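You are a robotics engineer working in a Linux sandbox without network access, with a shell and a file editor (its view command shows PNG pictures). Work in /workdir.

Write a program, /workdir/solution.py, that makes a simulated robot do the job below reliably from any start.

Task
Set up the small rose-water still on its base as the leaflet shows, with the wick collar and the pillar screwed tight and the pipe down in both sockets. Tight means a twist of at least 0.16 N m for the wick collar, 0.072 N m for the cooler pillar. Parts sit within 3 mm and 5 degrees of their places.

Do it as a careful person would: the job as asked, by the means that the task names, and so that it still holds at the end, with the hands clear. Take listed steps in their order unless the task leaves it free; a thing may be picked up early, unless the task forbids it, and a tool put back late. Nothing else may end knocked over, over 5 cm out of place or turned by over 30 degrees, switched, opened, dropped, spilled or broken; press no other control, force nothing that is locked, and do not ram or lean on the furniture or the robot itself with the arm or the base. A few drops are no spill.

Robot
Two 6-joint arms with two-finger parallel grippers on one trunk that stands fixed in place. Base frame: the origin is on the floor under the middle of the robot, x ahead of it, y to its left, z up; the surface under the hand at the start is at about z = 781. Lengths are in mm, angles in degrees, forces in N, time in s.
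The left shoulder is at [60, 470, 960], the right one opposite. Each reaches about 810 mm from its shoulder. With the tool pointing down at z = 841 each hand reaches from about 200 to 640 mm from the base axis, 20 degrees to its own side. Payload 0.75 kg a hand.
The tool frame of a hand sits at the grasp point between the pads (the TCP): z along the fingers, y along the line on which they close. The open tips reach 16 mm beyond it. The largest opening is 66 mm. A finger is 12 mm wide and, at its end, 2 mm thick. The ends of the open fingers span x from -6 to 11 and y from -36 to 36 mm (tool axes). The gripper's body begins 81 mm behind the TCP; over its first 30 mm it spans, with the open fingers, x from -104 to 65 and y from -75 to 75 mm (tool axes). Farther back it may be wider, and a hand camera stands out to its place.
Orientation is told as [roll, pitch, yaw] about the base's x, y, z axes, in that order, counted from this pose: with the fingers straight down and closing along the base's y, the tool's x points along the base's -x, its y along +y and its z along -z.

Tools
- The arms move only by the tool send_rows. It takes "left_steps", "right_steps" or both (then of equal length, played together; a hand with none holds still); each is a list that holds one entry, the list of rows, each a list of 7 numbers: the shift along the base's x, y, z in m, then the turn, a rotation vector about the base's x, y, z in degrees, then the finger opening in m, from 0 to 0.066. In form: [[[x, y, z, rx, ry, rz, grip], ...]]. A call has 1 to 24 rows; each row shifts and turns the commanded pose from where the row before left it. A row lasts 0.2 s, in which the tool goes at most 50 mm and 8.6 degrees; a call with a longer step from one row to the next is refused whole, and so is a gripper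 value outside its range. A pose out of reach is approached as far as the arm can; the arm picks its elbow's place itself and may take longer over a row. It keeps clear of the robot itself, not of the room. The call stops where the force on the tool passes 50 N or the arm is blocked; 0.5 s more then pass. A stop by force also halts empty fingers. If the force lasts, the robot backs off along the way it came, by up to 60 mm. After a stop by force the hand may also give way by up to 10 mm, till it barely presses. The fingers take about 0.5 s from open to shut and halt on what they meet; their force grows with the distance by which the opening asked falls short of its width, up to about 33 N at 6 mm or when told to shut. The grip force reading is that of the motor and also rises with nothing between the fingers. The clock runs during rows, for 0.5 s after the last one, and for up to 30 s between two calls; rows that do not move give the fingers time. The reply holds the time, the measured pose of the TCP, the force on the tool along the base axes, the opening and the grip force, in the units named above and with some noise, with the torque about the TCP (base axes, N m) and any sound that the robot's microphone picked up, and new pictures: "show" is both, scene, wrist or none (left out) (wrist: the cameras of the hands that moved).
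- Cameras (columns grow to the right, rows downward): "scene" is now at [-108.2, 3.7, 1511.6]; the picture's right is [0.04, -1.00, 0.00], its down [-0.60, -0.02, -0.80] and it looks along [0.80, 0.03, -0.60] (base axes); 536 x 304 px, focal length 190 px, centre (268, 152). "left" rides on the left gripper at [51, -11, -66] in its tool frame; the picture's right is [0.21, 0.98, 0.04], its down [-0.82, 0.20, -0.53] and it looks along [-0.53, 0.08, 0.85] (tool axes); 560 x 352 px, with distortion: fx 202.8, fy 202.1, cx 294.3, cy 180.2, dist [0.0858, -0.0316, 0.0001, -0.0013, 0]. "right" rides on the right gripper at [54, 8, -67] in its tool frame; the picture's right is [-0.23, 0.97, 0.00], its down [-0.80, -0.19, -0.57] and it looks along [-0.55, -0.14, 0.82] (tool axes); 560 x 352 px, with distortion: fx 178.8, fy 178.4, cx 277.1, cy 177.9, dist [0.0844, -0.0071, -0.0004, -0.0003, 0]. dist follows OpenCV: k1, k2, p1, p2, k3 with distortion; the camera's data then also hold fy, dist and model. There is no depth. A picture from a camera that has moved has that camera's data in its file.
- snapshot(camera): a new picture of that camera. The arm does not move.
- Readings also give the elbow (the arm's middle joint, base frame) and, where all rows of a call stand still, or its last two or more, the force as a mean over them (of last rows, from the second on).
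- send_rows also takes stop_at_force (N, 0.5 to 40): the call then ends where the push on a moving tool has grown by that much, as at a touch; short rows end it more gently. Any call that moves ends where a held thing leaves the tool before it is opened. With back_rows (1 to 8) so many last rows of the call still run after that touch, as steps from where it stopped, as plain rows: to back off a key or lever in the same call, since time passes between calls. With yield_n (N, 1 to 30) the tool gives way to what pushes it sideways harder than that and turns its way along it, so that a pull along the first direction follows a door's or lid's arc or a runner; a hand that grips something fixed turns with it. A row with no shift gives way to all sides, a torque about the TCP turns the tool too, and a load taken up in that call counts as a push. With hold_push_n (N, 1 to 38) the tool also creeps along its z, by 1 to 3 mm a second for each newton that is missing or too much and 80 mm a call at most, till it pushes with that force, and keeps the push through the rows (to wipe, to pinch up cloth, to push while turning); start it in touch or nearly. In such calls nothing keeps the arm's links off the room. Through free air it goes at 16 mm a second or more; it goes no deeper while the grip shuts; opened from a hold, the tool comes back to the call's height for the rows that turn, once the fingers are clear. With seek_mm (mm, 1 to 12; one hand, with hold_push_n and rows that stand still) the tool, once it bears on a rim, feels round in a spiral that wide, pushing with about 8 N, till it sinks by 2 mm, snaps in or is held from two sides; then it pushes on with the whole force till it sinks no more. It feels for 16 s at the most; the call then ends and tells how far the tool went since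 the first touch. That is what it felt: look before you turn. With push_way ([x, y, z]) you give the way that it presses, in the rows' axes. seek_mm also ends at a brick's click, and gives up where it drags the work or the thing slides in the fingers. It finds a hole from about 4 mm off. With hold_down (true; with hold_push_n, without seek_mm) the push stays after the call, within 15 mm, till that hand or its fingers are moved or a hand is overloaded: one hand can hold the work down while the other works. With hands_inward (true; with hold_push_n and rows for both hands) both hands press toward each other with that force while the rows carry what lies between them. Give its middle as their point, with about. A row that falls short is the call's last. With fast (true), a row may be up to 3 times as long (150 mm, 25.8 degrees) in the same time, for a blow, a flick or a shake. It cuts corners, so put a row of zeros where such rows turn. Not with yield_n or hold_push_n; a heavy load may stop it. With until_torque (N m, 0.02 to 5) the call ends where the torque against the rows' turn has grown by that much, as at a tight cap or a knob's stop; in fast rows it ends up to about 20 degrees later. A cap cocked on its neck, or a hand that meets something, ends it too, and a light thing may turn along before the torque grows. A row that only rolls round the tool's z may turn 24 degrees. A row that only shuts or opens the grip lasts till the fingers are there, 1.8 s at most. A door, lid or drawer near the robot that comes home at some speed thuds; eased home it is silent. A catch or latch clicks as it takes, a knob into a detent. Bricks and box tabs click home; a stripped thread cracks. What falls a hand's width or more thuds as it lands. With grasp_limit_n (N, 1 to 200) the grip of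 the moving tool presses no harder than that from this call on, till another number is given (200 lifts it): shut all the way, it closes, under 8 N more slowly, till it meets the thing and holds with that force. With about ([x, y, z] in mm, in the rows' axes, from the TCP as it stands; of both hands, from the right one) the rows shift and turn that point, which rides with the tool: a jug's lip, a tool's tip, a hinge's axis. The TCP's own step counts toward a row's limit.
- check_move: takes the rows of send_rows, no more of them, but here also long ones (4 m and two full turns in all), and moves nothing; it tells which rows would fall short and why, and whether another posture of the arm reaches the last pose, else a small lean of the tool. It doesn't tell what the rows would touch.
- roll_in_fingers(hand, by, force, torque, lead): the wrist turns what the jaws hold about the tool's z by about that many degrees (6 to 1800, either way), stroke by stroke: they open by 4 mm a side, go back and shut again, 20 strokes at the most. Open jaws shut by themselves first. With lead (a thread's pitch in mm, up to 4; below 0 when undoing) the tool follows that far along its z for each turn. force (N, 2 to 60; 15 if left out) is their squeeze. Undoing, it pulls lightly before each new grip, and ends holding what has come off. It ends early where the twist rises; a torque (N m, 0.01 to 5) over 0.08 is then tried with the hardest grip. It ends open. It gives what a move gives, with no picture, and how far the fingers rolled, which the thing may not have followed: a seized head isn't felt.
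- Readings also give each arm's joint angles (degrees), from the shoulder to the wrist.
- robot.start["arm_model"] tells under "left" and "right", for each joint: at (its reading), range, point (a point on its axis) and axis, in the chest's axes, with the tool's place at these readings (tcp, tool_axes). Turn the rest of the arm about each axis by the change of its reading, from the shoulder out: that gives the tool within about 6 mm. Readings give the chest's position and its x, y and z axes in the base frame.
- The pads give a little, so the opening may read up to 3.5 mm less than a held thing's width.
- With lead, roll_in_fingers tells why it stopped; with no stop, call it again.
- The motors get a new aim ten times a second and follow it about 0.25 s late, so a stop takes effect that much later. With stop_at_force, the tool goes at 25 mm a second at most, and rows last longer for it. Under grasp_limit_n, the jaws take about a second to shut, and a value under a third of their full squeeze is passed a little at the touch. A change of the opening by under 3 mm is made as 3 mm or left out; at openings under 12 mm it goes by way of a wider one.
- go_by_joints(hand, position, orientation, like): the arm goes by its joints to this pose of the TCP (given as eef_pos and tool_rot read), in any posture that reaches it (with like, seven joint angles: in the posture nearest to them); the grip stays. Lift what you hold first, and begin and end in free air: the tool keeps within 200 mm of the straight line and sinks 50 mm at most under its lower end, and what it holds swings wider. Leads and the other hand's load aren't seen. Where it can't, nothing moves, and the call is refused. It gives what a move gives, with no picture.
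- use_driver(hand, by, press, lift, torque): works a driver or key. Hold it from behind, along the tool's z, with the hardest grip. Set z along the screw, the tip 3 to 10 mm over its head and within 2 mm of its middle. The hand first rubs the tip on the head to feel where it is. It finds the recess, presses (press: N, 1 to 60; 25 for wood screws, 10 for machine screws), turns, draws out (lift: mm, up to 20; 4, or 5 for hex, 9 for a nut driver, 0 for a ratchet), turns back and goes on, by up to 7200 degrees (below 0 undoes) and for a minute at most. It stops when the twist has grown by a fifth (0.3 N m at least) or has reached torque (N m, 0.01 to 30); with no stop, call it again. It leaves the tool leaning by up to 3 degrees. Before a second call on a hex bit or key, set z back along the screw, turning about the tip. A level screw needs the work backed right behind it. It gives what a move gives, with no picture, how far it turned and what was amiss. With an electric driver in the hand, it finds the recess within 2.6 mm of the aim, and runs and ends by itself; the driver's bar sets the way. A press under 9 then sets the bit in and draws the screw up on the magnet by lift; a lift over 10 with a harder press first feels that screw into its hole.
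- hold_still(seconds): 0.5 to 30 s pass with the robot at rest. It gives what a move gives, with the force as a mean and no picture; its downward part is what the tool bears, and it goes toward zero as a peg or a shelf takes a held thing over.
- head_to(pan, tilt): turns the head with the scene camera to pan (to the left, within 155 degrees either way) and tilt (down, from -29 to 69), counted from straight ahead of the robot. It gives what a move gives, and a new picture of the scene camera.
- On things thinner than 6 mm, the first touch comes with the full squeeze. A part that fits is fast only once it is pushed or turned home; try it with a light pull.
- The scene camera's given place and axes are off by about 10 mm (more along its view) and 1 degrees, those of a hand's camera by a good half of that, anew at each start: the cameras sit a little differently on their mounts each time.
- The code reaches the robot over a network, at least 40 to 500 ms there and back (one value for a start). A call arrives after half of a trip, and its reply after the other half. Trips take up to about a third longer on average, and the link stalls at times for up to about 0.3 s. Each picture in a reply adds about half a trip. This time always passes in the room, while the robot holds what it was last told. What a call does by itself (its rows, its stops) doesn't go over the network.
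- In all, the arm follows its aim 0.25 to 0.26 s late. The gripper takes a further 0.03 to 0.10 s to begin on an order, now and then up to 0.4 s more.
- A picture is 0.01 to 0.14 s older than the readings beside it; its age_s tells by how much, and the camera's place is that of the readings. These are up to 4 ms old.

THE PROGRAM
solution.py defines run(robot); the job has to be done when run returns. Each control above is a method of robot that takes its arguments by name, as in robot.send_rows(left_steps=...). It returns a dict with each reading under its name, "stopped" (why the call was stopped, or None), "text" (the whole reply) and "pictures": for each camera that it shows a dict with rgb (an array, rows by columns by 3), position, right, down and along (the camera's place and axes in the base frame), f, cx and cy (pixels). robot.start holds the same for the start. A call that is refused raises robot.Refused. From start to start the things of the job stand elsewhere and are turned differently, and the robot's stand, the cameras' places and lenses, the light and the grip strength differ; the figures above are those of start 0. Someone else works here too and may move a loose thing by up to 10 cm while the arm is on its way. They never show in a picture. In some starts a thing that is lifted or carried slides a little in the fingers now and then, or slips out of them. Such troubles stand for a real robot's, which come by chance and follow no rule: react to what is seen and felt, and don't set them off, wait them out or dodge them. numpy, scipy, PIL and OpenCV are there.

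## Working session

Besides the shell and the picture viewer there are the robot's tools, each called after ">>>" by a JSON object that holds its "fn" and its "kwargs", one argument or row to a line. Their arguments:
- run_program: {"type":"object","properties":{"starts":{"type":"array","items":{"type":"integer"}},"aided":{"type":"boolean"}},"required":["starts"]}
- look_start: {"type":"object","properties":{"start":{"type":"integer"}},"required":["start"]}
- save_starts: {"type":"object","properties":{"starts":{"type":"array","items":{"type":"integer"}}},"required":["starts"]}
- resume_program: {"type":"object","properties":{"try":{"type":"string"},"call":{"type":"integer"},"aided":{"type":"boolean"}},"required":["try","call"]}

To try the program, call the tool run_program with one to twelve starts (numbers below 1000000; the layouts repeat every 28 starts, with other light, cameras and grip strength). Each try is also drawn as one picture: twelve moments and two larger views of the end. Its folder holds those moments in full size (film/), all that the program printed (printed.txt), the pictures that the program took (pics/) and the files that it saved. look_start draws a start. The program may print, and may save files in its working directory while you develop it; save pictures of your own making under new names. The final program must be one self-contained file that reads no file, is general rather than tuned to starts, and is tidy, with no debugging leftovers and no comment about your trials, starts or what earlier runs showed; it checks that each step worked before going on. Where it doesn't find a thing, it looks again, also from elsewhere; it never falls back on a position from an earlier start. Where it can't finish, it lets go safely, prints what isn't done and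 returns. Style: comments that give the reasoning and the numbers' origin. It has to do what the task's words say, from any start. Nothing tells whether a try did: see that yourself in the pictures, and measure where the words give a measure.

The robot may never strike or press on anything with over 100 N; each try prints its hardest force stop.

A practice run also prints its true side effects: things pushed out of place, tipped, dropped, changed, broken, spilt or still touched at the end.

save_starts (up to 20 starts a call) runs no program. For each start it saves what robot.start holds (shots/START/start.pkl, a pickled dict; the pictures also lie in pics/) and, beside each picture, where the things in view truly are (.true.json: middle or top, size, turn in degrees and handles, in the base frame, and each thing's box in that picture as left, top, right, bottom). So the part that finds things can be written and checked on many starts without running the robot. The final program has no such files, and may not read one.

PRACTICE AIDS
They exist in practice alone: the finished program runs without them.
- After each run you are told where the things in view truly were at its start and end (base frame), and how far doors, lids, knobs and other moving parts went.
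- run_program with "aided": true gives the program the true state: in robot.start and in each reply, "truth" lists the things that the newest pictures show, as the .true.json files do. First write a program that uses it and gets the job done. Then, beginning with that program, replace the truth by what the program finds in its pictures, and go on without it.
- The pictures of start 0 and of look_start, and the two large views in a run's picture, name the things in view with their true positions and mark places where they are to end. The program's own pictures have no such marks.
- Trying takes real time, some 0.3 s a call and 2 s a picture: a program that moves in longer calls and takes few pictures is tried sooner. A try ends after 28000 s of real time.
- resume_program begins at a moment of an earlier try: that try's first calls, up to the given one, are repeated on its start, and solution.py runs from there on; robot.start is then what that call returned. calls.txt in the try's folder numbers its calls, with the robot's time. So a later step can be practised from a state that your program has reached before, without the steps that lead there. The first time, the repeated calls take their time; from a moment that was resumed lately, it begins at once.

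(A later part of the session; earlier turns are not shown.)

```bash
cd /workdir; cat src/i_handling.py
```

```text
# ======================================================================================
# Handling the parts
# ======================================================================================

class Handler:
    def __init__(self, rig, scene):
        self.rig, self.scene, self.arms = rig, scene, list(rig.arms.values())
        self.doubted = set()       # things that have been missed once

    def travel(self, arm, goal):
        """Go by a free way to a pose of the tool, or to a posture."""
        q = arm.joints_for(goal).clip(*JOINT_RANGE) if goal.ndim == 2 else goal
        if np.abs(q - arm.wanted).max() > 0.1:
            stations, room = Room(self.scene, arm).route(q)
            path = arm.sweep(stations, (0.7 if arm.load else 0.9) * max(room, 0.3))
            arm.trim *= 0.3
            arm.follow(path, PAD / 2 if goal.ndim == 2 else None, rest=1)
            if arm.adrift:
                arm.anchor(arm.aim)

    def park(self, arm):
        """Take an arm out of the other's way. A load is swung aside about the shoulder, so that it keeps its tilt."""
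        if not arm.load:
            self.travel(arm, PARKED)
        elif arm.q[0] > 15:
            q = arm.joints_for(moved(arm.tool, np.linspace(0, 240, 13)[:, None] * (UP + 0.5 * inward(arm, arm.tool))))
            q[:, 0] = 10
            self.travel(arm, q[np.argmax(within_limits(q) * Room(self.scene, arm).clearance(q, hand_and_load(arm), 35))])

    def check(self, thing, view):
        """See a thing where this hand's camera has it, and make sure that it is still there."""
        before = thing.frame
        held = any(thing.goes_with(arm) for arm in self.arms)
        lean = 2.5 if held or before[2, 2] < 0.99 else 0.2
        yaw = 0 if thing.shape.round else 1.5
        spread = np.array([2, 2, 1.5, lean, lean, yaw])
        share, length = match(thing, [view], spread, spread * [5, 5, 3, 4, 4, 3], self.scene.others(thing),
                              axes=before[:3, :3])
        dbg("   check", thing.name, round(share, 2), round(length), difference(thing.frame, before).round(1))
        if share < (0.6 if held else 0.9) * SURE:
            thing.frame = before
            if length > 60:
                raise Failure(f"the {thing.name} is not where it was")

    def check_others(self, thing, views):
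        """A neighbour that has been moved may now be in the way. One that is just hard to see raises only one alarm."""
        for other in set(self.scene.others(thing)) - self.doubted:
            if norm(other.middle - thing.middle) < 250 and not self.scene.covered(other) and self.scene.gone(other, views):
                self.doubted.add(other)
                raise Failure(f"the {other.name} seems to have moved")

    def check_load(self, arm, view):
        """See how the load sits in the fingers. It can slide along the pads, and pivot between them."""
        thing, before = arm.load, arm.load.local
        for reach in ([5, 1, 6, 3, 12, 3], [10, 2, 15, 8, 50, 8]):
            share, length = match(thing, [view], [1.0, 0.4, 1.0, 1, 2.5, 1], reach, self.scene.others(thing), arm.pinch,
                                  arm.tool[:3, :3])
            dbg("   inhand", thing.name, round(share, 2), round(length), difference(thing.local, before).round(1))
            if share > SURE:
                break
            thing.local = before

    def reach(self, arm, thing, hold, width, rise):
        """Put the open fingers round a thing."""
        arm.opening = min(width + SLACK + 6, FULL_OPENING)
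        self.travel(arm, stand_off(thing.frame @ hold, rise=rise))
        view = self.rig.snapshot(arm.hand)
        # What rides on the other hand's load is seen with that as one piece.
        piece = thing.root if thing.goes_with(arm.other) else thing
        if piece is not thing.root:
            self.check(thing.root, view)
        self.check(piece, view)
        if rise:
            self.check_others(thing, [view])
        arm.opening = min(width + SLACK, FULL_OPENING)
        arm.glide(stand_off(thing.frame @ hold, 28, rise))
        self.check(piece, self.rig.snapshot(arm.hand))
        for distance in (16, 8, 3, 0, 0, 0):
            arm.glide(stand_off(thing.frame @ hold, distance, rise), 4)
            if norm(difference(arm.tool, thing.frame @ hold)[:3]) < 1.5:
                break
        dbg("   approach", difference(arm.tool, thing.frame @ hold).round(1), arm.reading("contact_force"))

    def shut(self, arm, thing, width, squeeze=200):
        arm.grip(0, grasp_limit_n=float(min(squeeze, 200)))
        dbg("   grip", arm.gap, round(width, 1), arm.reading("grip_force"))
        if not 0.6 * width - 1 < arm.gap < width + 4:
            raise Failure(f"the fingers have missed the {thing.name}")

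    def grasp(self, arm, thing, hold, width, rise=0.5):
        self.reach(arm, thing, hold, width, rise)
        self.shut(arm, thing, width)
        thing.ride_on(arm)
        thing.local[1, 3] -= (thing.local @ hold)[1, 3]       # the pads centre it
        arm.load, arm.load_width = thing, arm.gap

    def lift(self, arm, height):
        """If the shoulder stalls under the load, that is drawn nearer, on the side where there is room."""
        start = arm.tool
        arm.glide(moved(start, height * UP), 5, focus=None)
        for _ in range(2):
            if arm.tool[2, 3] < start[2, 3] + height / 3 and burden(arm.q, arm.load):
                tools = moved(start, 15 * UP + 50 * about(2, [0, -25, 25, -45, 45]) @ inward(arm, start))
                room = Room(self.scene, arm).clearance(arm.joints_for(tools), hand_and_load(arm), 8)
                dbg("FAIL stall")
                start = moved(tools[room.argmax()], -15 * UP)
                arm.glide(moved(start, height * UP), 4, focus=None)
                self.rig.play({arm: [arm.aim]}, rest=10)       # near its limit it rises by only a degree a second

    def release(self, arm, rise=0.5):
        if arm.load:
            arm.glide(arm.tool, focus=None)        # a strained arm would spring as it lets go
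            if arm.load.carrier is arm:
                arm.load.ride_on(None)
        arm.load = None
        arm.grip(max(arm.opening, arm.gap + SLACK * (arm.opening == 0)))
        arm.glide(stand_off(arm.tool, rise=rise), 6, focus=None)

    def fetch(self, thing, put):
        """Get the thing into a hand, in a hold for which put(holds, room) gives a low cost."""
        hands = plan_passage(self.scene, self.arms, thing, put)
        arm, hold, width = hands[0]
        self.park(arm.other)
        if not arm.load:
            self.grasp(arm, thing, hold, width)
            self.lift(arm, 40 + SEATS[thing.name].depth / 2 * (self.scene.misfit(thing.name)[0] < 10))
            self.check_load(arm, self.rig.snapshot(arm.hand))
        for arm, hold, width in hands[1:]:
            giver = arm.other
            frame, _ = meeting_place(self.scene, thing, [(giver, giver.hold, giver.gap), (arm, hold, width)],
                                     allowed_lean(thing))
            self.carry(giver, frame)
            self.grasp(arm, thing, hold, width, rise=0)
            self.release(giver, rise=0)
            self.park(giver)
            self.check_load(arm, self.rig.snapshot(arm.hand))
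        return arm

    def carry(self, arm, frame):
        self.travel(arm, frame @ arm.hold)
        self.check_load(arm, self.rig.snapshot(arm.hand))

    def sight_seat(self, arm):
        """One picture shows both the load and its seat, so the arm's own errors drop out."""
        view = self.rig.snapshot(arm.hand)
        self.check_load(arm, view)
        self.check(self.scene.things[SEATS[arm.load.name].parent].root, view)
        for bearer in self.scene.bearers(arm.load):
            if bearer is not bearer.root:
                before = bearer.frame  # dbg
                fit(bearer, [view], [1, 1, 0.3, 0, 0, 0, 0], self.scene.others(bearer))
                dbg("   bearer", bearer.name, difference(bearer.frame, before).round(1))

    def add_view(self, arm, views, stack):
        """Pictures are lined up by the stack of parts that they all show, so the arm's own errors drop out."""
        latest, before = self.rig.snapshot(arm.hand), stack.frame
        self.check(stack, latest)
        for view in views:
            view.frame = stack.frame @ inverse(before) @ view.frame
        views.append(copy(latest))

    def side_views(self, arm, points):
        """A hand sees little of its own load and of what lies under it. The other hand looks from two sides."""
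        views = []
        for _ in range(2):
            self.travel(arm.other, lookout(self.scene, arm.other, points, UP, [view.eye for view in views or [arm.view]]))
            self.add_view(arm.other, views, self.scene.things["base"])
        self.park(arm.other)
        return views

    def sight_pipe(self, arm):
        """See which of the pipe's legs is the long one, and whether it has rolled about its sleeve.
        Returns by how many degrees it lies otherwise than was thought."""
        scene, pipe, before = self.scene, arm.load, arm.load.frame
        sleeve = pose(pipe.scale * PIPE_HEIGHT * UP)
        rolled = before @ sleeve @ pose(rot=about(0, np.arange(0, 360, 2))) @ inverse(sleeve)
        tips = transform(rolled[[0, 0, 10, -10, 25, -25, 45, -45]], pipe.scale * SEATS["pipe"].tips * [1, 1, 0])
        views, trials = self.side_views(arm, tips.reshape(-1, 3)), []
        for frames in (rolled[:1], rolled, rolled @ pose(rot=about(2, 180))):
            pipe.frame = likeliest(pipe, frames, views, 64, 1)[0]
            share, length = match(pipe, views, [3, 3, 3, 4, 2, 2], [8, 5, 8, 15, 8, 4], scene.others(pipe),
                                  PIPE_HEIGHT * UP, before[:3, :3])
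            trials.append((merit(share, length) + 25 * (not trials), share, pipe.frame))
        dbg("   trials", [round(t[0]) for t in trials])
        _, share, pipe.frame = max(trials, key=lambda trial: trial[0])
        scene.turn_pipe("pipe tip", views)
        dbg("   sight", round(share, 2), difference(inverse(before) @ pipe.frame @ sleeve, sleeve).round(1))
        if share < SURE:
            pipe.frame = before
            raise Failure("it is not clear how the pipe lies in the fingers")
        pipe.frame = moved(pipe.frame, (before - pipe.frame)[:3] @ sleeve[:, 3])      # the hand knows where the sleeve is
        return norm(difference(pipe.frame, before)[3:])

    def spot(self, arm):
        """Measure the gap between a load and its seat with the other hand's camera."""
        scene, thing, base = self.scene, arm.load, self.scene.things["base"]
        hold, tips = arm.hold, SEATS[thing.name].tips
        gaps = thing.at((tips[:, None] + about(2, BEARINGS[::4]) @ [9, 0, -8]).reshape(-1, 3))
        views = self.side_views(arm, gaps)
        before, was = thing.frame, scene.misfit(thing.name)  # dbg
        spread = np.array([2.5, 2.5, 2.5, 1, 1, 0 if thing.shape.round else 3])
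        share, length = match(thing, views, spread, 2.5 * spread, scene.others(thing))
        dbg("   whole", round(share, 2), round(length))
        if share < SURE and length > 150:
            thing.frame = arm.tool @ inverse(hold)
            raise Failure(f"it is not clear how the {thing.name} lies in the fingers")
        for view in views:
            view.focus = thing.at(tips - 8 * UP)
        for piece in (thing, *scene.bearers(thing)):
            b = piece.frame  # dbg
            fit(piece, views, [1, 1, 1, 0, 0, 0, 0], scene.others(piece), tolerance=2)
            dbg("   near", piece.name, np.round(fit(piece, views, [0] * 7, scene.others(piece)), 2), difference(piece.frame, b).round(1))
        # The hand knows where it grips its load; the two arms only disagree about where that is in the room.
        shift = (arm.tool - thing.frame @ hold)[:3, 3]
        thing.frame, base.frame = moved(thing.frame, shift), moved(base.frame, shift)
        dbg("   spot", [round(norm(v.eye - gaps.mean(0))) for v in views], angle_between(*(v.eye - gaps.mean(0) for v in views)).round(), "turn", difference(thing.frame, before)[3:].round(1), "shift", shift.round(1), "off", difference(inverse(scene.seat(thing.name)) @ thing.frame @ pose(thing.scale * thing.shape.middle), pose(thing.scale * thing.shape.middle)).round(1))
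        truth(self, arm)  # dbg

    def pivoted(self, arm):
        """A load that is caught far from the pads turns between them at 3 N, which is not felt. Returns the angle."""
        thing, before = arm.load, arm.load.local
        fit(thing, [self.rig.snapshot(arm.hand)], [0.2, 0.1, 0.2, 0.3, 4, 0, 0], self.scene.others(thing), arm.pinch,
            arm.tool[:3, :3], tolerance=5)
        angle = norm(difference(thing.local, before)[3:])
        dbg("   pivot", difference(thing.local, before).round(1))
        if angle < 1.2:       # within the fit's own scatter
            thing.local, angle = before, 0.0
        return angle

    def lower(self, arm, seat, depth, axis, floor=0.5):
        """Line the load up just above the mouth of its seat and let it down, as far as `floor` at the most.
        Returns how high it stays. seat() gives the seat's frame, which may be in the other hand and give way."""
        thing, lead, aside = arm.load, self.scene.scale * SEATS[arm.load.name].lead, np.zeros(3)

        def go_to(height):
            arm.glide(moved(seat(), aside + height * axis) @ arm.hold, 2.5, focus=thing.local[:3] @ [*lead, 1])

        def off():
            """How the load lies beside the seat's axis, and how high along it."""
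            shift = (thing.frame - seat())[:3] @ [*lead, 1] - aside
            return shift - shift @ axis * axis, shift @ axis

        for height in (8, 5, 3.5, 2.5, 2, 2, 1.5, 1.5):
            go_to(min(depth + height, off()[1]))
            dbg("   above", height, np.round([norm(off()[0]), off()[1] - depth], 1), angle_between(thing.frame[:3, 2], seat()[:3, 2]).round(1), arm.reading("contact_force"))
            if off()[1] < depth + 3.5 and norm(off()[0]) < 0.7:
                break
        truth(self, arm)  # dbg
        # The trim adds up what each step falls short, so a hindered load is pressed by some 4 N more each time.
        trim, stalls, turned = arm.trim, 0, 0.0
        for _ in range(60):
            before = off()[1]
            stride = 2.5 if before > depth - 8 else 6 if thing.shape.round else 4
            go_to(before - (1.5 if stalls else np.clip(before / 3, 2, stride)))
            angle = 0.0 if thing.shape.round else self.pivoted(arm)
            beside, height = off()
            turned, entered = turned + angle, height < depth - 4
            stalls, pressed = stalls + 1 if before - height < 0.5 else 0, arm.reading("contact_force")[2] > 9
            # It is levering the hand aside, or itself out of the fingers.
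            jammed = (pressed and norm(beside) > 3 or turned > (9 if entered else 3.5)) and height > 4.5
            dbg("   down", np.round([norm(beside), height], 1), arm.reading("contact_force"))
            if angle and entered and not jammed:
                aside, stalls = aside + beside, 0       # by now the load itself tells best where its seat is
            if before < floor + 2 or height < floor or stalls > (1 if pressed else 5) or jammed:
                break
        arm.trim = trim
        return np.inf if jammed else height

    def insert(self, arm, bearing):
        """Put the load into its seat, turned by `bearing`; a screwed part goes as far as the start of its thread."""
        scene, thing, seat = self.scene, arm.load, SEATS[arm.load.name]
        depth = scene.scale * (seat.depth - seat.thread)

        def above(height, aside=(0, 0)):
            return scene.seat(thing.name) @ pose([*aside, scene.scale * seat.thread + height], about(2, bearing))

        mouth = above(depth) @ pose(scene.scale * seat.lead)
        self.travel(arm, vantage(scene, arm, above(depth + 45) @ arm.hold, mouth))
        self.sight_seat(arm)
        self.travel(arm, above(depth + 35) @ arm.hold)
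        for attempt, aside in enumerate(((0, 0), (0, 0), (1.2, 0), (-0.6, 1), (-0.6, -1))):
            for _ in range(3):
                goal = above(depth + 14) @ arm.hold
                arm.glide(goal, 7)
                self.sight_seat(arm)
                if norm(difference(above(depth + 14) @ arm.hold, goal)) < 4:
                    break
            if (attempt or thing.name in SNUG) and not arm.other.load:
                self.spot(arm)
            height = self.lower(arm, partial(above, 0, aside), depth, above(0)[:3, 2], -7 if seat.thread else 0.5)
            # A thread has to be felt. The drum's weight locks its eye on the pin wherever it is let go, so it is
            # left hanging only to be gripped anew. Any other part that is well in slides the rest of the way.
            if height < (max(4.5, depth - 8) if thing.name != "drum" else 3 if attempt < 2 else depth / 2):
                return
        raise Failure(f"the {thing.name} does not go into its seat")

    def verify(self, arm, thing):
        """See from two sides, or from more if in doubt, that a part stands in its seat. Returns its height over that."""
        scene, seat, views = self.scene, SEATS[thing.name], []
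        parent, home = scene.things[seat.parent], pose(np.clip(scene.misfit(thing.name)[1], 0, seat.thread) * UP)
        yaw = 0 if thing.shape.round else 2
        spread = [0.5, 0.5, 2, 1, 1, 0] if seat.thread else [1, 1, 1.5, 1.5, 1.5, yaw]
        thing.ride_on(None)
        while len(views) < 4:
            thing.frame = scene.seat(thing.name) @ home
            if views:
                points = thing.at(RANDOM.choice(thing.shape.skin, 16))
                self.travel(arm, lookout(scene, arm, points, thing.frame[:3, 2], [view.eye for view in views]))
            self.add_view(arm, views, parent.root)
            thing.frame = scene.seat(thing.name) @ home
            if len(views) > 1:
                share, length = match(thing, views, spread, [4, 4, 10, 8, 8, 3 * yaw], scene.others(thing), seat.lead,
                                      thing.frame[:3, :3])
                if thing.name == "basket":
                    share, _ = fit(Thing("basket knob", thing.frame, thing.scale), views, [1, 1, 1, 0, 0, 0, 0],
                                   scene.others(thing))
                beside, above, angle = scene.misfit(thing.name)
                dbg("   verify", thing.name, round(share, 2), round(length), np.round(scene.misfit(thing.name), 1))
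                truth(self, None, thing)  # dbg
                # The task allows 3 mm and 5 degrees. A part that is caught on the rim of its seat is off by more.
                if share > PRESENT[thing.name] and length > 60 and beside < 3.5 and -4 < above < 3 + seat.thread and angle < 5.5:
                    if seat.thread:
                        thing.frame = scene.seat(thing.name) @ pose(np.clip(above, 0, seat.thread) * UP)
                    thing.ride_on(parent)
                    self.check_others(thing, views)
                    return above
        raise Failure(f"the {thing.name} does not sit right")

    def place(self, thing):
        """Bring a part to its seat from wherever it is. Returns the hand, which still holds it."""
        seat, lift = self.scene.seat(thing.name), self.scene.scale * SEATS[thing.name].depth + 45
        bearings = np.arange(0.0, 360, 5) if thing.shape.round else np.zeros(1)
        if (thing.name not in HOLE_DEPTHS and not thing.carrier and norm(thing.middle[:2] - BETWEEN) > 150
                and min(direct_cost(self.scene, arm, thing, hold_for(seat, lift)) for arm in self.arms) > RELAY):
            self.relay(thing)
        for _ in range(4):       # if the part has turned in the fingers, it may have to change hands again
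            arm = self.fetch(thing, hold_for(seat, lift))
            costs = tool_costs(Room(self.scene, arm), seat @ pose(rot=about(2, bearings)) @ arm.hold, arm.gap, lift)
            if not np.isfinite(costs).any():
                continue
            if thing.name == "pipe":
                self.carry(arm, moved(seat, lift * UP))
                if self.sight_pipe(arm) > 12:
                    continue
            self.insert(arm, bearings[costs.argmin()])
            return arm
        raise Failure(f"the {thing.name} cannot be brought over its seat")

    def twist(self, arm, thing, angle, shift=(0, 0, 0)):
        """Turn the hand clockwise about a part, following its thread down, and shift it on the way.
        Returns the torque against the turn at its end."""
        frame = thing.frame
        start = inverse(frame) @ true_tool(arm.hand, arm.errors, arm.wanted)
        shares = np.linspace(0, 1, int(angle / 8) + 2)[1:]
        arm.trace(moved(frame @ swung(start, -angle * shares, SEATS[thing.name].pitch), np.outer(shares, shift)))
        lever = (arm.tool[:3, 3] - frame[:3, 3]) / 1000
        return (arm.reading("ft_torque") + np.cross(lever, arm.reading("contact_force"))) @ frame[:3, 2]

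    def swing_back(self, arm, thing, hold, width, first, last):
        """Open the fingers and bring them round a part from one angle to another."""
        arm.grip(width + SLACK)
        arm.trace(thing.frame @ swung(hold, np.linspace(first, last, int(abs(last - first) / 8) + 2)))
        if thing.root.name == "base":       # it slides easily
            fit(thing.root, [self.rig.snapshot(arm.hand)], [2, 2, 0, 0, 0, 1.5, 0], self.scene.others(thing.root))
        goal = thing.frame @ swung(hold, last)
        for _ in range(4):
            arm.glide(goal)
            if norm(difference(arm.tool, goal)[:3] @ thing.frame[:3, :3] * [1, 1, 0.5]) < 1.3:
                break

    def relay(self, thing):
        """Stand a part where both hands reach it, if there is such a spot."""
        if resting_places(self.scene, thing)[1].min(initial=np.inf) < 40:
            self.set_down(thing)

    def set_down(self, thing):
        """Put a part on a free spot, if possible upright and where both hands reach it."""
        frames, costs = resting_places(self.scene, thing)
        if not len(frames):
            raise Failure(f"there is no free spot for the {thing.name}")

        def costs_for(arm):
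            return costs + tool_costs(Room(self.scene, arm, None, PARKED), frames @ arm.hold, arm.gap, 45)

        arm = thing.carrier
        if arm not in self.arms or not arm.other.load and costs_for(arm).min() > costs.min() + 50:
            arm = self.fetch(thing, hold_for(frames[costs.argmin()], 45))
        costs = costs_for(arm)
        if not np.isfinite(costs).any():
            raise Failure(f"there is no room to set the {thing.name} down")
        self.park(arm.other)
        self.carry(arm, moved(frames[costs.argmin()], 45 * UP))
        self.lower(arm, lambda: frames[costs.argmin()], 10, UP)
        self.release(arm)
```

```bash
cd /workdir; cat src/j_job.py
```

```text
# ======================================================================================
# The job
# ======================================================================================

# Postures high over the table from which a hand's camera sees its half of it. They turn every joint, so
# that the calibration can tell the joints' errors apart, and they keep the two arms clear of each other.
SURVEY = np.array([[39, 24, 55, 18, 108, 85], [4, -26, 121, 36, 70, 49], [-12, -21, 129, 52, 67, 20],
                   [68, -24, 126, -38, 69, 116], [63, 10, 96, -50, 73, 91], [64, -8, 97, -17, 83, 36],
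                   [58, -2, 101, -27, 63, 30], [35, 40, 30, -3, 111, -19], [-3, 27, 58, -1, 111, -94],
                   [-18, 0, 100, 20, 68, -104], [-10, -25, 110, 10, 85, -20]], float)
TRIES = 6       # for each step
MISHAPS = Failure, ValueError, IndexError       # the last two are how numpy tells of an empty search or a singular fit


class Job(Handler):
    def __init__(self, robot):
        super().__init__(Rig(robot), Scene())
        self.turned, self.tight = {}, set()      # degrees by screwed part, and those that are tight
        self.base_drawn = self.burner_tried = False

    def explore(self):
        """Look over the table with both hands, calibrate the arms from those pictures, and find the things."""
        views = []
        for attempt in range(3):
            for q in SURVEY + attempt * np.array([-3, -2, -2, 0, 0, 15]):
                self.rig.play({arm: arm.aims(arm.sweep(q)) for arm in self.arms}, rest=1, show="wrist")
                views += self.rig.views()
            self.rig.call("head_to", pan=0, tilt=48)
            errors, landmarks, sightings = calibrate(views + self.rig.views())
            keep(self, views, errors, landmarks, sightings)  # dbg
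            for arm in self.arms:
                arm.errors = errors[arm.hand]
                arm.anchor(PARKED)
            try:
                self.scene.explore(views, landmarks)
                return
            except Failure as failure:
                print(f"Looking again: {failure}.")
        raise Failure("the kit is not to be seen")

    def take_stock(self):
        """Look over the table anew with the empty hands, and find whatever is not where it was thought to be."""
        scene, views = self.scene, []
        for arm in (arm for arm in self.arms if not arm.load):
            arm.opening = FULL_OPENING
            postures = SURVEY + RANDOM.uniform(-1, 1, SURVEY.shape) * [8, 3, 3, 8, 5, 25]
            for q in postures[Room(scene, arm).clearance(postures, tool_balls(FULL_OPENING), 40) > 35]:
                with suppress(Failure):
                    self.travel(arm, q)
                    views.append(self.rig.snapshot(arm.hand))
            self.park(arm)
        scene.review(views, self.arms)

    def recover(self, set_down):
        """After a mishap: draw the hands back, and put their loads down if asked."""
        for arm in self.arms:
            if arm.load and not arm.still_holds and arm.load.carrier is arm:
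                arm.load.ride_on(None)
                self.scene.lost.add(arm.load)
            if arm.load and arm.load.carrier is not arm:
                arm.load = None
        for arm in sorted(self.arms, key=lambda arm: bool(arm.load)):
            with suppress(Failure):
                if Room(self.scene, arm).clearance(arm.q, hand_and_load(arm)) < 20:
                    if arm.load:
                        self.lift(arm, -40 if arm is self.burner_holder else 40)
                    else:
                        self.release(arm, 0 if arm.other.load else 0.5)
            if arm.load:
                self.check_load(arm, self.rig.snapshot(arm.hand))
            self.park(arm)
        if set_down:
            self.free_hands()

    def free_hands(self, keep=None):
        # The burner comes last: it may need the other hand.
        for thing in reversed(self.scene.things.values()):
            if thing.carrier in self.arms and thing is not keep:
                self.set_down(thing)

    def draw_nearer(self, name):
        """Slide the bare base by the stretch of its brass rim that is nearest to its middle."""
        base = self.scene.things[name]
        start, goal, holds, plans = base.frame, nearer_place(self.scene), Holds(base), []
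        for arm in self.arms:
            room = Room(self.scene, arm, base, PARKED)
            costs = holds.costs_at(room, start, 0) + holds.costs_at(room, goal, 0) + norm(holds.tools[:, :2, 3]) / 2
            plans.append((costs.min(), arm, costs.argmin()))
        cost, arm, index = min(plans, key=lambda plan: plan[0])
        dbg("  base", difference(goal, start).round(), far_reach(base, start).round(), far_reach(base, goal).round(), round(cost, 1), arm.hand)
        if np.isfinite(cost) and far_reach(base, goal) < far_reach(base, start) - 8:
            self.reach(arm, base, holds.tools[index], holds.widths[index], 0.5)
            self.base_drawn = True
            arm.grip(0, grasp_limit_n=200.0)
            for _ in range(3):       # the soft arm falls short at first
                arm.glide(goal @ holds.tools[index], 3)
            base.frame = arm.tool @ inverse(holds.tools[index])
            base.frame = pose([*base.frame[:2, 3], start[2, 3]], about(2, heading(base.frame[:3, 0])))
            arm.glide(arm.tool, focus=None)
            self.release(arm)
            self.take_stock()
            dbg("  base", difference(base.frame, start).round(), far_reach(base, base.frame).round())
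        self.base_drawn = True

    @property
    def burner_holder(self):
        """The hand that has the burner by the side of its tank, if any."""
        return next((arm for arm in self.arms if arm.load is self.scene.things["burner"] and arm.hold[2, 2] > -0.1), None)

    def hold_up_burner(self, holder):
        """The burner spins freely in its well, and two hands have no room there. So it is held up for the screwing."""
        burner = self.scene.things["burner"]
        axial = pose((33 * burner.scale + 18) * UP, about(2, heading(holder.hold[:3, 2])) @ TOOL_DOWN)
        hands = [(holder.other, tool, 30) for tool in swung(axial, np.array([90.0, 180, -90]))]
        self.park(holder.other)
        self.carry(holder, meeting_place(self.scene, burner, [(holder, holder.hold, holder.gap), *hands], 30)[0])

    def seat_collar(self):
        scene, collar, burner = self.scene, self.scene.things["collar"], self.scene.things["burner"]
        holder = self.burner_holder
        if not holder:
            self.free_hands()
        costs = {arm: 0 if arm.load is collar else direct_cost(scene, arm, collar, hold_like(arm, 29, 0, 100))
                 for arm in self.arms}
        if holder and costs[holder.other] > RELAY:
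            self.seat("burner")
        # The hand that screws is also the one that lifts the burner out and puts it back.
        arm = holder.other if holder else min(self.arms, key=lambda arm: min(costs[arm], RELAY) + direct_cost(
            scene, arm, burner, hold_like(arm, 29, 0, 400)))
        if costs[arm] > RELAY:
            self.relay(collar)
        self.park(self.burner_holder or self.fetch(burner, hold_like(arm.other, 50, 105)))
        self.fetch(collar, hold_like(arm, 29, 0))
        self.hold_up_burner(arm.other)
        tools = self.scene.seat("collar") @ swung(moved(arm.hold, 5 * UP), BEARINGS)
        prices, spans = best_stroke(tool_costs(Room(self.scene, arm), tools, arm.gap, rise=0))
        if not np.isfinite(prices).any():
            raise Failure("the collar cannot be brought over the burner")
        self.insert(arm, BEARINGS[prices.argmin()])
        # The first stroke is made before letting go, so that the thread holds the collar.
        collar.ride_on(burner)
        self.twist(arm, collar, spans[prices.argmin()], -3 * collar.frame[:3, 2])
        self.turned["collar"] = spans[prices.argmin()]
        self.release(arm, rise=0)
        return arm

    def seat(self, name):
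        thing = self.scene.things[name]
        lost = thing in self.scene.lost
        if lost or not thing.carrier and norm(self.scene.misfit(name)) < 15:     # after a mishap it may be home all the same
            place = self.scene.seat(name)[:3, 3]
            self.scene.lost.discard(thing)
            with suppress(Failure):
                self.verify(min(self.arms, key=lambda arm: (bool(arm.load), norm(place - shoulder(arm.hand)))), thing)
            if lost and not self.scene.seated(name):
                self.scene.lost.add(thing)
                raise Failure(f"the {name} is nowhere to be seen")
        if not self.scene.seated(name):
            self.turned[name] = 0
            self.tight.discard(name)
            if name == "collar":
                arm = self.seat_collar()
            else:
                self.free_hands(keep=thing)
                arm = self.place(thing)
                self.release(arm)
            self.verify(arm, thing)
        self.burner_tried = True

    def tighten(self, name):
        """Screw a part down stroke by stroke, till the twist that is asked for keeps showing. The pads slip
        soon beyond it, and so they spare the thread."""
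        thing, seat = self.scene.things[name], SEATS[name]
        arms, rise = self.arms, 0.5
        if name == "collar":
            holder = self.burner_holder
            if not holder or holder.q[0] < 15:
                holder = holder or self.fetch(thing.carrier, hold_like(None, 50, 105))
                self.hold_up_burner(holder)
            arms, rise = [holder.other], 0
        arm, hold, width, span = plan_strokes(self.scene, arms, thing, rise)
        if rise:
            self.park(arm.other)
        self.reach(arm, thing, hold, width, rise)
        # Pads that slip for long walk off a part sideways, so the torque is read every 20 degrees. The reading holds
        # the joints' friction. A stroke with open fingers, and the early strokes, tell how much that is at each stop.
        stops = int(np.ceil(span / 20))
        step = span / stops
        idle = [[self.twist(arm, thing, step)] for _ in range(stops)]
        due = 360 * seat.thread / seat.pitch
        last = max(1.5 * due, self.turned[name] + due / 2)
        stop, twists, squeeze, first = stops, [0.0] * 8, 22.0, thing.middle
        while name not in self.tight and self.turned[name] < last:
            resists = twists[-1] > 0.06 or self.turned[name] > 1.25 * due
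            if stop == stops or resists:
                squeeze += 4 * (resists and twists[-1] < seat.torque + 0.06)
                self.swing_back(arm, thing, hold, width, -stop * step, -(stop % stops) * step)
                self.shut(arm, thing, width, squeeze)
                stop %= stops
            # Each stroke drags the base a little, so the hand leads it back.
            back = np.clip(first - thing.middle, -5, 5) * [1, 1, 0] * (thing.root.name == "base")
            torque = self.twist(arm, thing, step, back / stops)
            excess = torque - np.median(idle[stop])
            self.turned[name] += step
            if self.turned[name] < due:
                thing.frame = thing.frame @ pose(-step * seat.pitch / 360 * UP)
            dbg("   stroke", round(self.turned[name]), round(torque, 3), round(excess, 3), squeeze, stop, back.round(1))
            truth(self, arm, thing)  # dbg
            if self.turned[name] < 0.65 * due and (len(idle[stop]) < 2 or excess < seat.torque):
                idle[stop].append(torque)
            else:
                twists.append(excess)
            # The reading scatters by 0.03 N m, so a short run of readings has to show twice that on top.
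            if max(np.median(twists[-5:]) - 0.06, np.median(twists[-8:])) > seat.torque:
                self.tight.add(name)
            stop += 1
        self.release(arm, rise)
        if self.verify(arm, thing) > 2.5 or name not in self.tight:
            self.tight.discard(name)
            raise Failure(f"the {name} has not come down tight")

    def open_steps(self):
        """What is still to do, in the leaflet's order."""
        steps, base = [], self.scene.things.get("base")
        if base and far_reach(base, base.frame) > 20 and not (self.base_drawn or self.burner_tried):
            steps.append((self.draw_nearer, "base"))
        for name, seat in SEATS.items():
            if not base or not self.scene.seated(name):
                steps.append((self.seat, name))
            if seat.thread and name not in self.tight:
                steps.append((self.tighten, name))
        if self.burner_tried:       # it is out of its well while the collar is screwed on
            steps.sort(key=lambda step: step[1] != "collar")
        return steps

    def work(self):
        self.explore()
        failures, troubled = Counter(), False
        while steps := self.open_steps():
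            step, name = steps[0]
            try:
                mark(self, "recover" if troubled else step.__name__, name)  # dbg
                if troubled:
                    self.recover(set_down=failures[name] > 2 or all(arm.load for arm in self.arms))
                    self.take_stock()
                else:
                    step(name)
                troubled = False
            except MISHAPS as failure:
                failures[name] += 1
                if not isinstance(failure, Failure): dbg(__import__("traceback").format_exc())  # dbg
                dbg("FAIL", name, failure, self.rig.robot.n)
                if failures[name] >= TRIES:
                    raise
                print(f"Starting over with the {name}: {failure}.")
                troubled = True


def run(robot):
    robot = Rec(robot)  # dbg
    job = Job(robot)
    try:
        job.work()
        for arm in job.arms:
            job.park(arm)
        print("The still is set up.")
    except MISHAPS as failure:
        with suppress(*MISHAPS):
            if job.scene.front is not None:
                job.recover(set_down=True)
        print(f"Stopped: {failure}. Not done: "
              + (", ".join(f"{step.__name__} the {name}" for step, name in job.open_steps()) or "park the arms") + ".")
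    report(job)  # dbg
```

```bash
cd /workdir; grep -n "" runs/042_start26/dbg.txt | sed -n 1,400p | cut -c1-200 | grep -v "^\S*   above" | head -220
```

```text
1:sightings [ 91  32 143  81 137 110 149 136 174 155 229 216 258 218  96  91  13  15  42  78 201  70 183]
2:   found? base [599. -31. 797.] 0.0 [0.33] 0.72 False
3:   found? pot [702. 385. 845.] 0.0 [0.32] 0.61 False
4:   found? ring [517. 389. 839.] 0.0 [0.47] 0.79 False
5:   found? head [685. 247. 844.] 0.0 [0.24] 0.43 False
6:   found? burner [498. 260. 823.] 0.0 [0.36] 0.58 False
7:   found? basket [602. 239. 833.] 0.0 [0.34] 0.55 False
8:   found? pillar [ 532. -407.  864.] 0.0 [0.37] 0.67 False
9:   found? bottle [ 422. -373.  839.] 0.0 [0.4] 0.61 False
10:   found? drum [ 522. -276.  833.] 0.0 [0.43] 0.66 False
11:   found? pipe [ 614. -350.  826.] 0.0 [0.28] 0.65 False
12:   found? collar [ 392. -301.  814.] 0.0 [0.37] 0.59 False
13:   ends -142 132
14:   found? funnel [ 354. -226.  800.] 0.0 [0.48] 0.77 False
15:   found? funnel [501. 258. 810.] 0.0 [0.27] 0.49 True
16:   found? funnel [ 421. -374.  798.] 0.0 [0.26] 0.64 True
17:   found? funnel [ 562. -121.  794.] 0.0 [0.26] 0.43 False
18:== draw_nearer base call 14 t 42.1
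19:  base [-20.  23.   0.   0.   0.   5.] 34.0 -1.0 18.9 left
20:   check base 0.76 2716 [ 0.1  0.1  1.  -0.  -0.   0.1]
21:   check base 0.76 2603 [-0.2  0.   0.1  0.  -0.1 -0. ]
22:   approach [ 0.4  0.4  0.3 -0.2  0.   0. ] [-15.9, 16.6, 3.7]
23:   review base 0.81 19703 [ 0.5 -1.3  0.3  0.   0.   0.3]
24:   review burner 0.56 2736 [-0.2 -0.1  0.   0.   0.3  0. ]
25:   review collar 0.55 850 [-0.3  0.  -0.3  0.2  0.4 -0. ]
26:   review ring 0.79 5009 [ 1.1 -0.5 -0.2 -0.7 -1.  -0. ]
27:   review pot 0.64 4253 [-0.9  0.9  0.7  0.9  0.4  0. ]
28:   review basket 0.53 1980 [-0.4  0.  -0.   0.   1.3  0. ]
29:   review head 0.5 1580 [-0.2  0.3 -0.1  0.1  0.2  0. ]
30:   review pillar 0.68 1953 [-0.1  0.2  0.3 -0.  -0.1  0. ]
31:   review bottle 0.61 2338 [-0.3  0.2  0.6  0.6  0.2 -0. ]
32:   review funnel 0.76 1689 [-0.  -0.2 -0.2 -0.8  0.1  0. ]
33:   review drum 0.63 5119 [-0.9  0.2  0.1  0.1  0.5 -0.1]
34:   review pipe 0.61 2641 [ 0.4  0.3 -0.2  0.3 -0.2 -0.2]
35:  base [-22.  19.   0.   0.  -0.   5.] -0.0
36:== seat burner call 75 t 178.8
37:burner 1.9 [('left', 49, 30)]
38:   check burner 0.05 608 [ 0.8  0.3  0.5 -0.   0.   0. ]
39:FAIL burner the burner is not where it was 77
40:== recover burner call 77 t 192.3
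41:   review base 0.82 22600 [ 0.2  0.1 -0.3 -0.   0.   0.1]
42:   review burner 0.09 3088 [-0.4 -1.1  1.9 -0.3  0.3  0. ]
43:   review collar 0.6 1019 [ 0.  -0.1  0.5 -0.   0.   0. ]
44:   review ring 0.81 5286 [ 0.  -0.2 -0.2 -0.  -0.  -0. ]
45:   review pot 0.63 4710 [ 0.6  0.3  0.1  0.7 -0.3 -0. ]
46:   review basket 0.58 3286 [-0.6  0.1  0.7  0.1 -0.2 -0. ]
47:   review head 0.5 2689 [-0.1  0.   0.2  0.2  0.  -0. ]
48:   review pillar 0.7 1918 [ 0.3 -0.3 -0.2 -0.1 -0.1  0. ]
49:   review bottle 0.63 2476 [ 0.2  0.3 -0.3  0.2  0.   0. ]
50:   review funnel 0.79 2047 [ 0.  -0.2  0.5  0.2 -0.4  0. ]
51:   review drum 0.66 5784 [ 0.5 -0.1  0.  -0.1 -0.4  0.1]
52:   review pipe 0.66 2932 [ 0.  -0.4 -0.3 -0.4 -0.1  0. ]
53:   found? burner [542. 297. 810.] 179.0 [0.39] 0.69 False
54:== seat burner call 124 t 273.6
55:  meet 17.2 [442.  80. 951.] 51.0
56:burner 35.5 [('left', 49, 125), ('right', 49, 10)]
57:   check burner 0.43 364 [-0.2 -0.2  0.1  1.  -0.3 -0. ]
58:   check burner 0.46 377 [-0.7 -0.3  1.1  2.3 -0.6 -0. ]
59:   approach [ 1.3 -0.3 -0.3 -0.4  0.  -0.1] [-7.4, 4.7, 2.2]
60:   grip 47.5 48.9 32.9
61:   inhand burner 0.36 252 [ 0.1  0.   0.  -0.   1.1  0. ]
62:  meet 15.7 [393. -94. 959.] 72.0
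63:   inhand burner 0.4 253 [ 0.3 -0.   0.1  0.1 -0.  -0.2]
64:   check burner 0.47 654 [-0.3 -0.6  0.  -0.3 -0.8 -0.1]
65:   check burner 0.48 692 [-0.3 -0.4  0.1  0.  -0.2 -0.4]
66:   approach [-0.  -0.4  0.4 -0.3 -0.5  0. ] [18.4, 8.4, -3.3]
67:   grip 47.7 48.9 33.5
68:   inhand burner 0.37 513 [-0.4 -0.1  0.6  0.2 -0.5  0. ]
69:   inhand burner 0.38 522 [-0.1 -0.5  0.3  0.6 -0.9 -0.1]
78:     TRUE 165 burner [  82.6 -155.6  -11.9] yaw -126 tilt 177 base 575,-12,-101
79:   down [ 1.1 13.4] [-1.7, -0.6, 8.6]
80:   down [ 1.1 13.3] [11.1, 13.4, 14.2]
81:burner 1.8 [('left', 49, 30)]
82:   check burner 0.52 596 [ 0.8 -0.8  0.4 -0.  -0.  -0. ]
83:   check burner 0.41 620 [-0.2 -0.2 -0.1 -0.  -0.  -0. ]
84:   approach [-0.4  0.6 -1.1  0.   0.1 -0.2] [-7.4, 10.6, 3.4]
85:   grip 47.9 48.9 33.3
86:   inhand burner 0.41 459 [-0.9  0.1  0.5 -0.3 -1.9  0.2]
87:   vantage [ 1. 12. 15.] 0.8 1.0
88:   inhand burner 0.39 460 [ 0.1  0.1  0.3 -0.4  0.3  0.2]
89:   check base 0.74 2133 [-0.   0.3  0.6  0.1 -0.  -0. ]
90:   inhand burner 0.38 464 [ 0.3 -0.4  0.2  0.1  0.2 -0.1]
91:   check base 0.66 2027 [-0.1 -0.4  0.1  0.  -0.1 -0. ]
99:     TRUE 194 burner [-0.3 -1.6  0.1] yaw -136 tilt 178 base 575,-12,-101
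100:   down [ 0.2 11.2] [2.6, -1.7, 6.8]
101:   down [ 1.  11.5] [-13.7, 9.4, 3.5]
102:   down [ 0.6 11.6] [-17.2, 12.0, 3.6]
103:   down [ 0.1 11.3] [-16.1, 13.5, 5.6]
104:   down [ 0.5 11.3] [-16.4, 12.3, 6.0]
105:   down [ 2.  11.1] [-5.0, 4.3, 5.4]
106:   inhand burner 0.37 462 [ 0.2  0.2 -0.5 -0.1  0.2  0.1]
107:   check base 0.64 1950 [ 0.1  0.2  0.1  0.  -0.   0. ]
108:   check base 0.65 1274 [-0.9  0.1 -0.6  0.1  0.1  0.2]
109:   check base 0.75 2156 [ 1.  -1.   0.  -0.1 -0.  -0.6]
110:   whole 0.29 513
111:FAIL burner it is not clear how the burner lies in the fingers 208
112:== recover burner call 208 t 443.3
113:   inhand burner 0.4 460 [ 0.1  0.   0.2 -0.2 -0.4  0.1]
114:   review base 0.84 9012 [-0.3  1.  -0.4 -0.  -0.   0.4]
115:   review collar 0.58 903 [ 0.1  0.1 -0.3  0.1  0.2  0. ]
116:   review ring 0.76 412 [-0.1 -1.8  0.2 -2.8  0.3 -0.1]
117:   review pot 0.56 669 [-0.6  0.2  0.5 -0.4  0.5  0. ]
118:   review basket 0.66 952 [ 0.2  0.  -0.5  0.3 -1.2 -0. ]
119:   review head 0.56 962 [-0.7  0.3 -0.2  0.2  0.9  0. ]
120:   review pillar 0.67 1950 [-0.6  0.4 -0.2  0.1  0.3 -0. ]
121:   review bottle 0.64 1836 [ 0.1 -0.1  0.1 -0.1 -0.4 -0. ]
122:   review funnel 0.81 1844 [-0.   0.1 -0.3 -0.3 -0.1 -0. ]
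123:   review drum 0.66 4966 [ 0.2  0.2 -0.5  0.2 -0.1 -0.3]
124:   review pipe 0.66 2572 [-0.3  0.1  0.4  0.1  0.2  0.2]
125:== seat burner call 234 t 489.7
126:burner 3.6 [('left', 48, 28)]
127:   vantage [2. 3. 9.] 0.8 1.0
128:   inhand burner 0.38 464 [-0.6 -0.2  0.3  0.2  0.  -0.1]
129:   check base 0.78 2105 [ 0.3 -0.2  0.9  0.  -0.  -0.1]
130:   inhand burner 0.38 466 [ 0.5  0.1  0.1 -0.1  0.1  0. ]
131:   check base 0.66 2063 [ 0.1  0.1  0.2  0.  -0.  -0. ]
140:     TRUE 247 burner [ 0.5 -0.4  0.1] yaw -134 tilt 179 base 575,-12,-101
141:   down [ 0.3 11.4] [3.8, -3.5, 6.5]
142:   down [ 0.4 11.4] [8.5, -6.7, 7.6]
143:   down [ 0.4 11.3] [-7.7, 4.3, 4.3]
144:   down [ 0.9 11.3] [-1.2, 0.5, 4.1]
145:   down [ 1.  11.3] [-12.5, 8.3, 4.2]
146:   down [ 0.9 11.2] [-17.2, 12.6, 7.5]
147:   inhand burner 0.38 454 [-0.3 -0.1 -0.4  0.1 -0.  -0.1]
148:   check base 0.64 1839 [ 0.  -0.2  0.2 -0.  -0.   0. ]
149:   check base 0.74 1292 [-2.9 -0.6 -0.  -0.1  0.3  0.4]
150:   check base 0.7 1013 [ 1.   0.6 -0.6  0.  -0.1 -0.4]
151:   whole 0.32 464
152:FAIL burner it is not clear how the burner lies in the fingers 260
153:== recover burner call 260 t 535.2
154:   inhand burner 0.36 463 [-0.2  0.2  0.  -0.3 -0.5  0.2]
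155:   inhand burner 0.42 462 [ 0.1  0.   0.5  0.1  0.3 -0. ]
164:     TRUE 273 burner [  89.7 -155.2  -11.9] yaw -109 tilt 178 base 575,-12,-101
165:   down [ 1.6 13.6] [7.9, -11.5, 13.8]
166:   down [ 1.3 13.5] [1.0, -0.5, 11.9]
167:   review base 0.82 20914 [ 1.6 -0.  -0.2 -0.   0.  -0.1]
168:   review burner 0.57 3682 [-1.4  0.4  0.2 -0.4  0.3 -0. ]
169:   review collar 0.58 1035 [ 0.  -0.2  0.2 -0.1 -0.2  0. ]
170:   review ring 0.79 4659 [-0.   1.8  0.1  2.9 -0.2  0.1]
171:   review pot 0.63 3682 [ 0.4 -0.4 -0.7  0.5 -0.8 -0. ]
172:   review basket 0.59 3565 [-0.1 -0.1  0.3 -0.3  0.2 -0. ]
173:   review head 0.52 2432 [-0.1 -0.4  0.4 -0.1  0.3  0. ]
174:   review pillar 0.65 1686 [-0.1  0.4 -0.   0.2  0.1 -0. ]
175:   review bottle 0.61 1716 [-0.1 -0.1 -0.2 -0.2  0.2  0. ]
176:   review funnel 0.73 1823 [ 0.1  0.3 -0.1  0.4  0.4 -0. ]
177:   review drum 0.65 4428 [-0.   0.2  0.   0.3  0.2  0.6]
178:   review pipe 0.65 2406 [ 0.3  0.2  0.2  0.1 -0.3 -0. ]
179:== seat burner call 324 t 647.2
180:burner 1.8 [('left', 49, 30)]
181:   check burner 0.54 605 [ 0.2 -0.5  0.  -0.  -0.  -0. ]
182:   check burner 0.41 619 [ 0.1  0.3 -0.  -0.  -0.  -0. ]
183:   approach [ 0.5 -0.6  0.6 -0.2  0.4 -0.2] [-8.1, 10.7, 2.8]
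184:   grip 47.7 48.9 32.4
185:   inhand burner 0.41 507 [-3.1 -0.1  0.4 -0.1 -1.8 -0. ]
186:   vantage [ 9.  9. 10.] 0.8 1.0
187:   inhand burner 0.36 486 [-0.3 -0.1  0.1 -0.1 -0.6  0. ]
188:   check base 0.79 1987 [ 0.1  0.3  0.8  0.1 -0.1  0. ]
189:   inhand burner 0.38 481 [ 0.3 -0.1  0.2 -0.1  0.2  0. ]
190:   check base 0.66 2051 [ 0.  -0.2 -0.4 -0.  -0.1 -0. ]
199:     TRUE 348 burner [0.3 0.6 0.1] yaw -124 tilt 178 base 575,-12,-101
200:   down [ 1.9 11.7] [5.8, -4.3, 6.0]
201:   down [ 1.3 11.5] [12.9, -9.3, 7.9]
202:   down [ 0.4 11.6] [5.9, -2.4, 7.4]
203:   down [ 0.6 11.5] [11.2, -6.7, 9.4]
204:   inhand burner 0.39 486 [-0.5  0.  -0.2  0.  -1.2 -0. ]
205:   check base 0.62 1928 [ 0.   0.1  0.5 -0.  -0.   0. ]
206:   check base 0.73 1510 [-1.7 -0.4 -0.1 -0.1  0.3  0.1]
207:   check base 0.79 2092 [ 2.4 -0.1 -0.9 -0.  -0.2 -0.7]
208:   whole 0.28 460
209:FAIL burner it is not clear how the burner lies in the fingers 359
210:== recover burner call 359 t 710.0
211:   inhand burner 0.38 483 [-0.4  0.3 -0.1 -0.4 -0.3  0.2]
212:   inhand burner 0.45 490 [ 0.1 -0.5  0.6  0.4 -0.3 -0.3]
221:     TRUE 372 burner [  88.3 -153.5  -11.9] yaw 169 tilt 178 base 575,-12,-101
222:   down [ 1.9 13.7] [-2.2, 0.5, 9.4]
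223:   down [ 1.9 13.7] [10.5, -12.3, 13.0]
224:   review base 0.82 20111 [-0.8  0.4  0.1 -0.   0.   0.6]
225:   review burner 0.57 3507 [-0.5  1.3  0.2  1.   0.4 -0. ]
226:   review collar 0.64 796 [ 0.   0.1 -0.2 -0.2  0.2  0. ]
227:   review ring 0.8 5952 [-0.1  0.4  0.   0.2 -0.   0. ]
228:   review pot 0.61 4198 [-0.2  0.5  0.1  0.4  0.4  0. ]
229:   review basket 0.55 3003 [-0.4 -0.   0.  -0.2  1.3 -0. ]
230:   review head 0.48 2900 [ 0.4  0.2 -0.2  0.1 -0.6 -0. ]
231:   review pillar 0.65 1979 [ 0.1 -0.4  0.1 -0.2 -0.1  0. ]
232:   review bottle 0.65 1680 [-0.1  0.3  0.1  0.2  0.3  0. ]
233:   review funnel 0.81 2058 [-0.4  0.2  0.2  0.4  0.6 -0. ]
234:   review drum 0.66 5196 [-0.2  0.2  0.2  0.1  0.1 -0.7]
235:   review pipe 0.67 2706 [ 0.2 -0.2 -0.2 -0.3 -0.2 -0.2]
236:== seat burner call 423 t 824.6
237:burner 1.8 [('left', 49, 30)]
238:   check burner 0.48 587 [ 0.2 -0.2  0.1  0.  -0.  -0. ]
239:   check burner 0.42 620 [ 0.1 -0.   0.3 -0.  -0.   0. ]
240:   approach [ 0.1  1.1 -0.1 -0.1  0.1  0. ] [-7.7, 10.8, 2.4]
241:   grip 47.9 48.9 33.0
242:   inhand burner 0.33 478 [-0.5 -0.1  0.3 -0.1 -0.4  0.1]
243:   vantage [5. 1. 5.] 0.8 1.0
244:   inhand burner 0.39 480 [-0.8  0.1  1.1 -0.2 -1.7  0.1]
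245:   check base 0.77 1991 [ 0.4  0.2  0.6  0.1 -0.1 -0. ]
246:   inhand burner 0.37 491 [ 1.  -0.3  0.4 -0.1  0.1  0.1]
247:   check base 0.66 2038 [-0.2 -0.3  0.1  0.  -0.  -0.1]
251:     TRUE 442 burner [-0.3 -1.6  0.1] yaw 156 tilt 178 base 575,-12,-101
252:   down [ 0.4 11. ] [-17.3, 13.1, 3.4]
253:   down [ 2.  10.9] [-3.4, 3.6, 4.5]
254:   down [ 3.1 10.7] [11.2, -7.5, 9.1]
255:   inhand burner 0.39 485 [-0.2  0.1 -0.5 -0.2  0.1  0.1]
256:   check base 0.66 2068 [-0.   0.2  0.1 -0.   0.   0. ]
257:   check base 0.6 1282 [-0.9  0.1 -0.8  0.  -0.1  0. ]
258:   check base 0.72 1349 [ 2.1 -1.  -0.3 -0.1  0.1 -0.6]
259:   whole 0.38 443
260:   near burner [  0.41 405.72] [ 0.1 -0.  -0.   0.   0.  -0. ]
261:   near base [  0.6  228.68] [-0.1 -0.  -1.2 -0.   0.   0. ]
262:   spot [193, 226] 78.0 turn [0.1 0.1 0. ] shift [-1.8  1.1  0.5] off [  0.3   1.   25.6   0.1   0.5 -94.6]
263:     TRUE 454 burner [ 0.3  0.6 12.1] yaw 156 tilt 179 base 575,-12,-101
272:     TRUE 462 burner [ 0.5 -0.4 -0.9] yaw 156 tilt 179 base 575,-12,-101
273:   down [ 0.9 13. ] [-4.7, 4.6, 13.7]
274:   down [ 0.9 12.9] [-3.3, 4.6, 12.5]
275:   inhand burner 0.39 482 [-0.  -0.1 -0.3  0.  -0.1 -0. ]
276:   check base 0.64 1968 [ 0.7 -0.2  1.8  0.1 -0.   0.6]
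277:   check base 0.77 1459 [-0.6 -0.5 -0.5  0.1  0.2 -0.2]
278:   check base 0.66 1364 [-0.3 -0.8 -0.1 -0.  -0.1  0.4]
```

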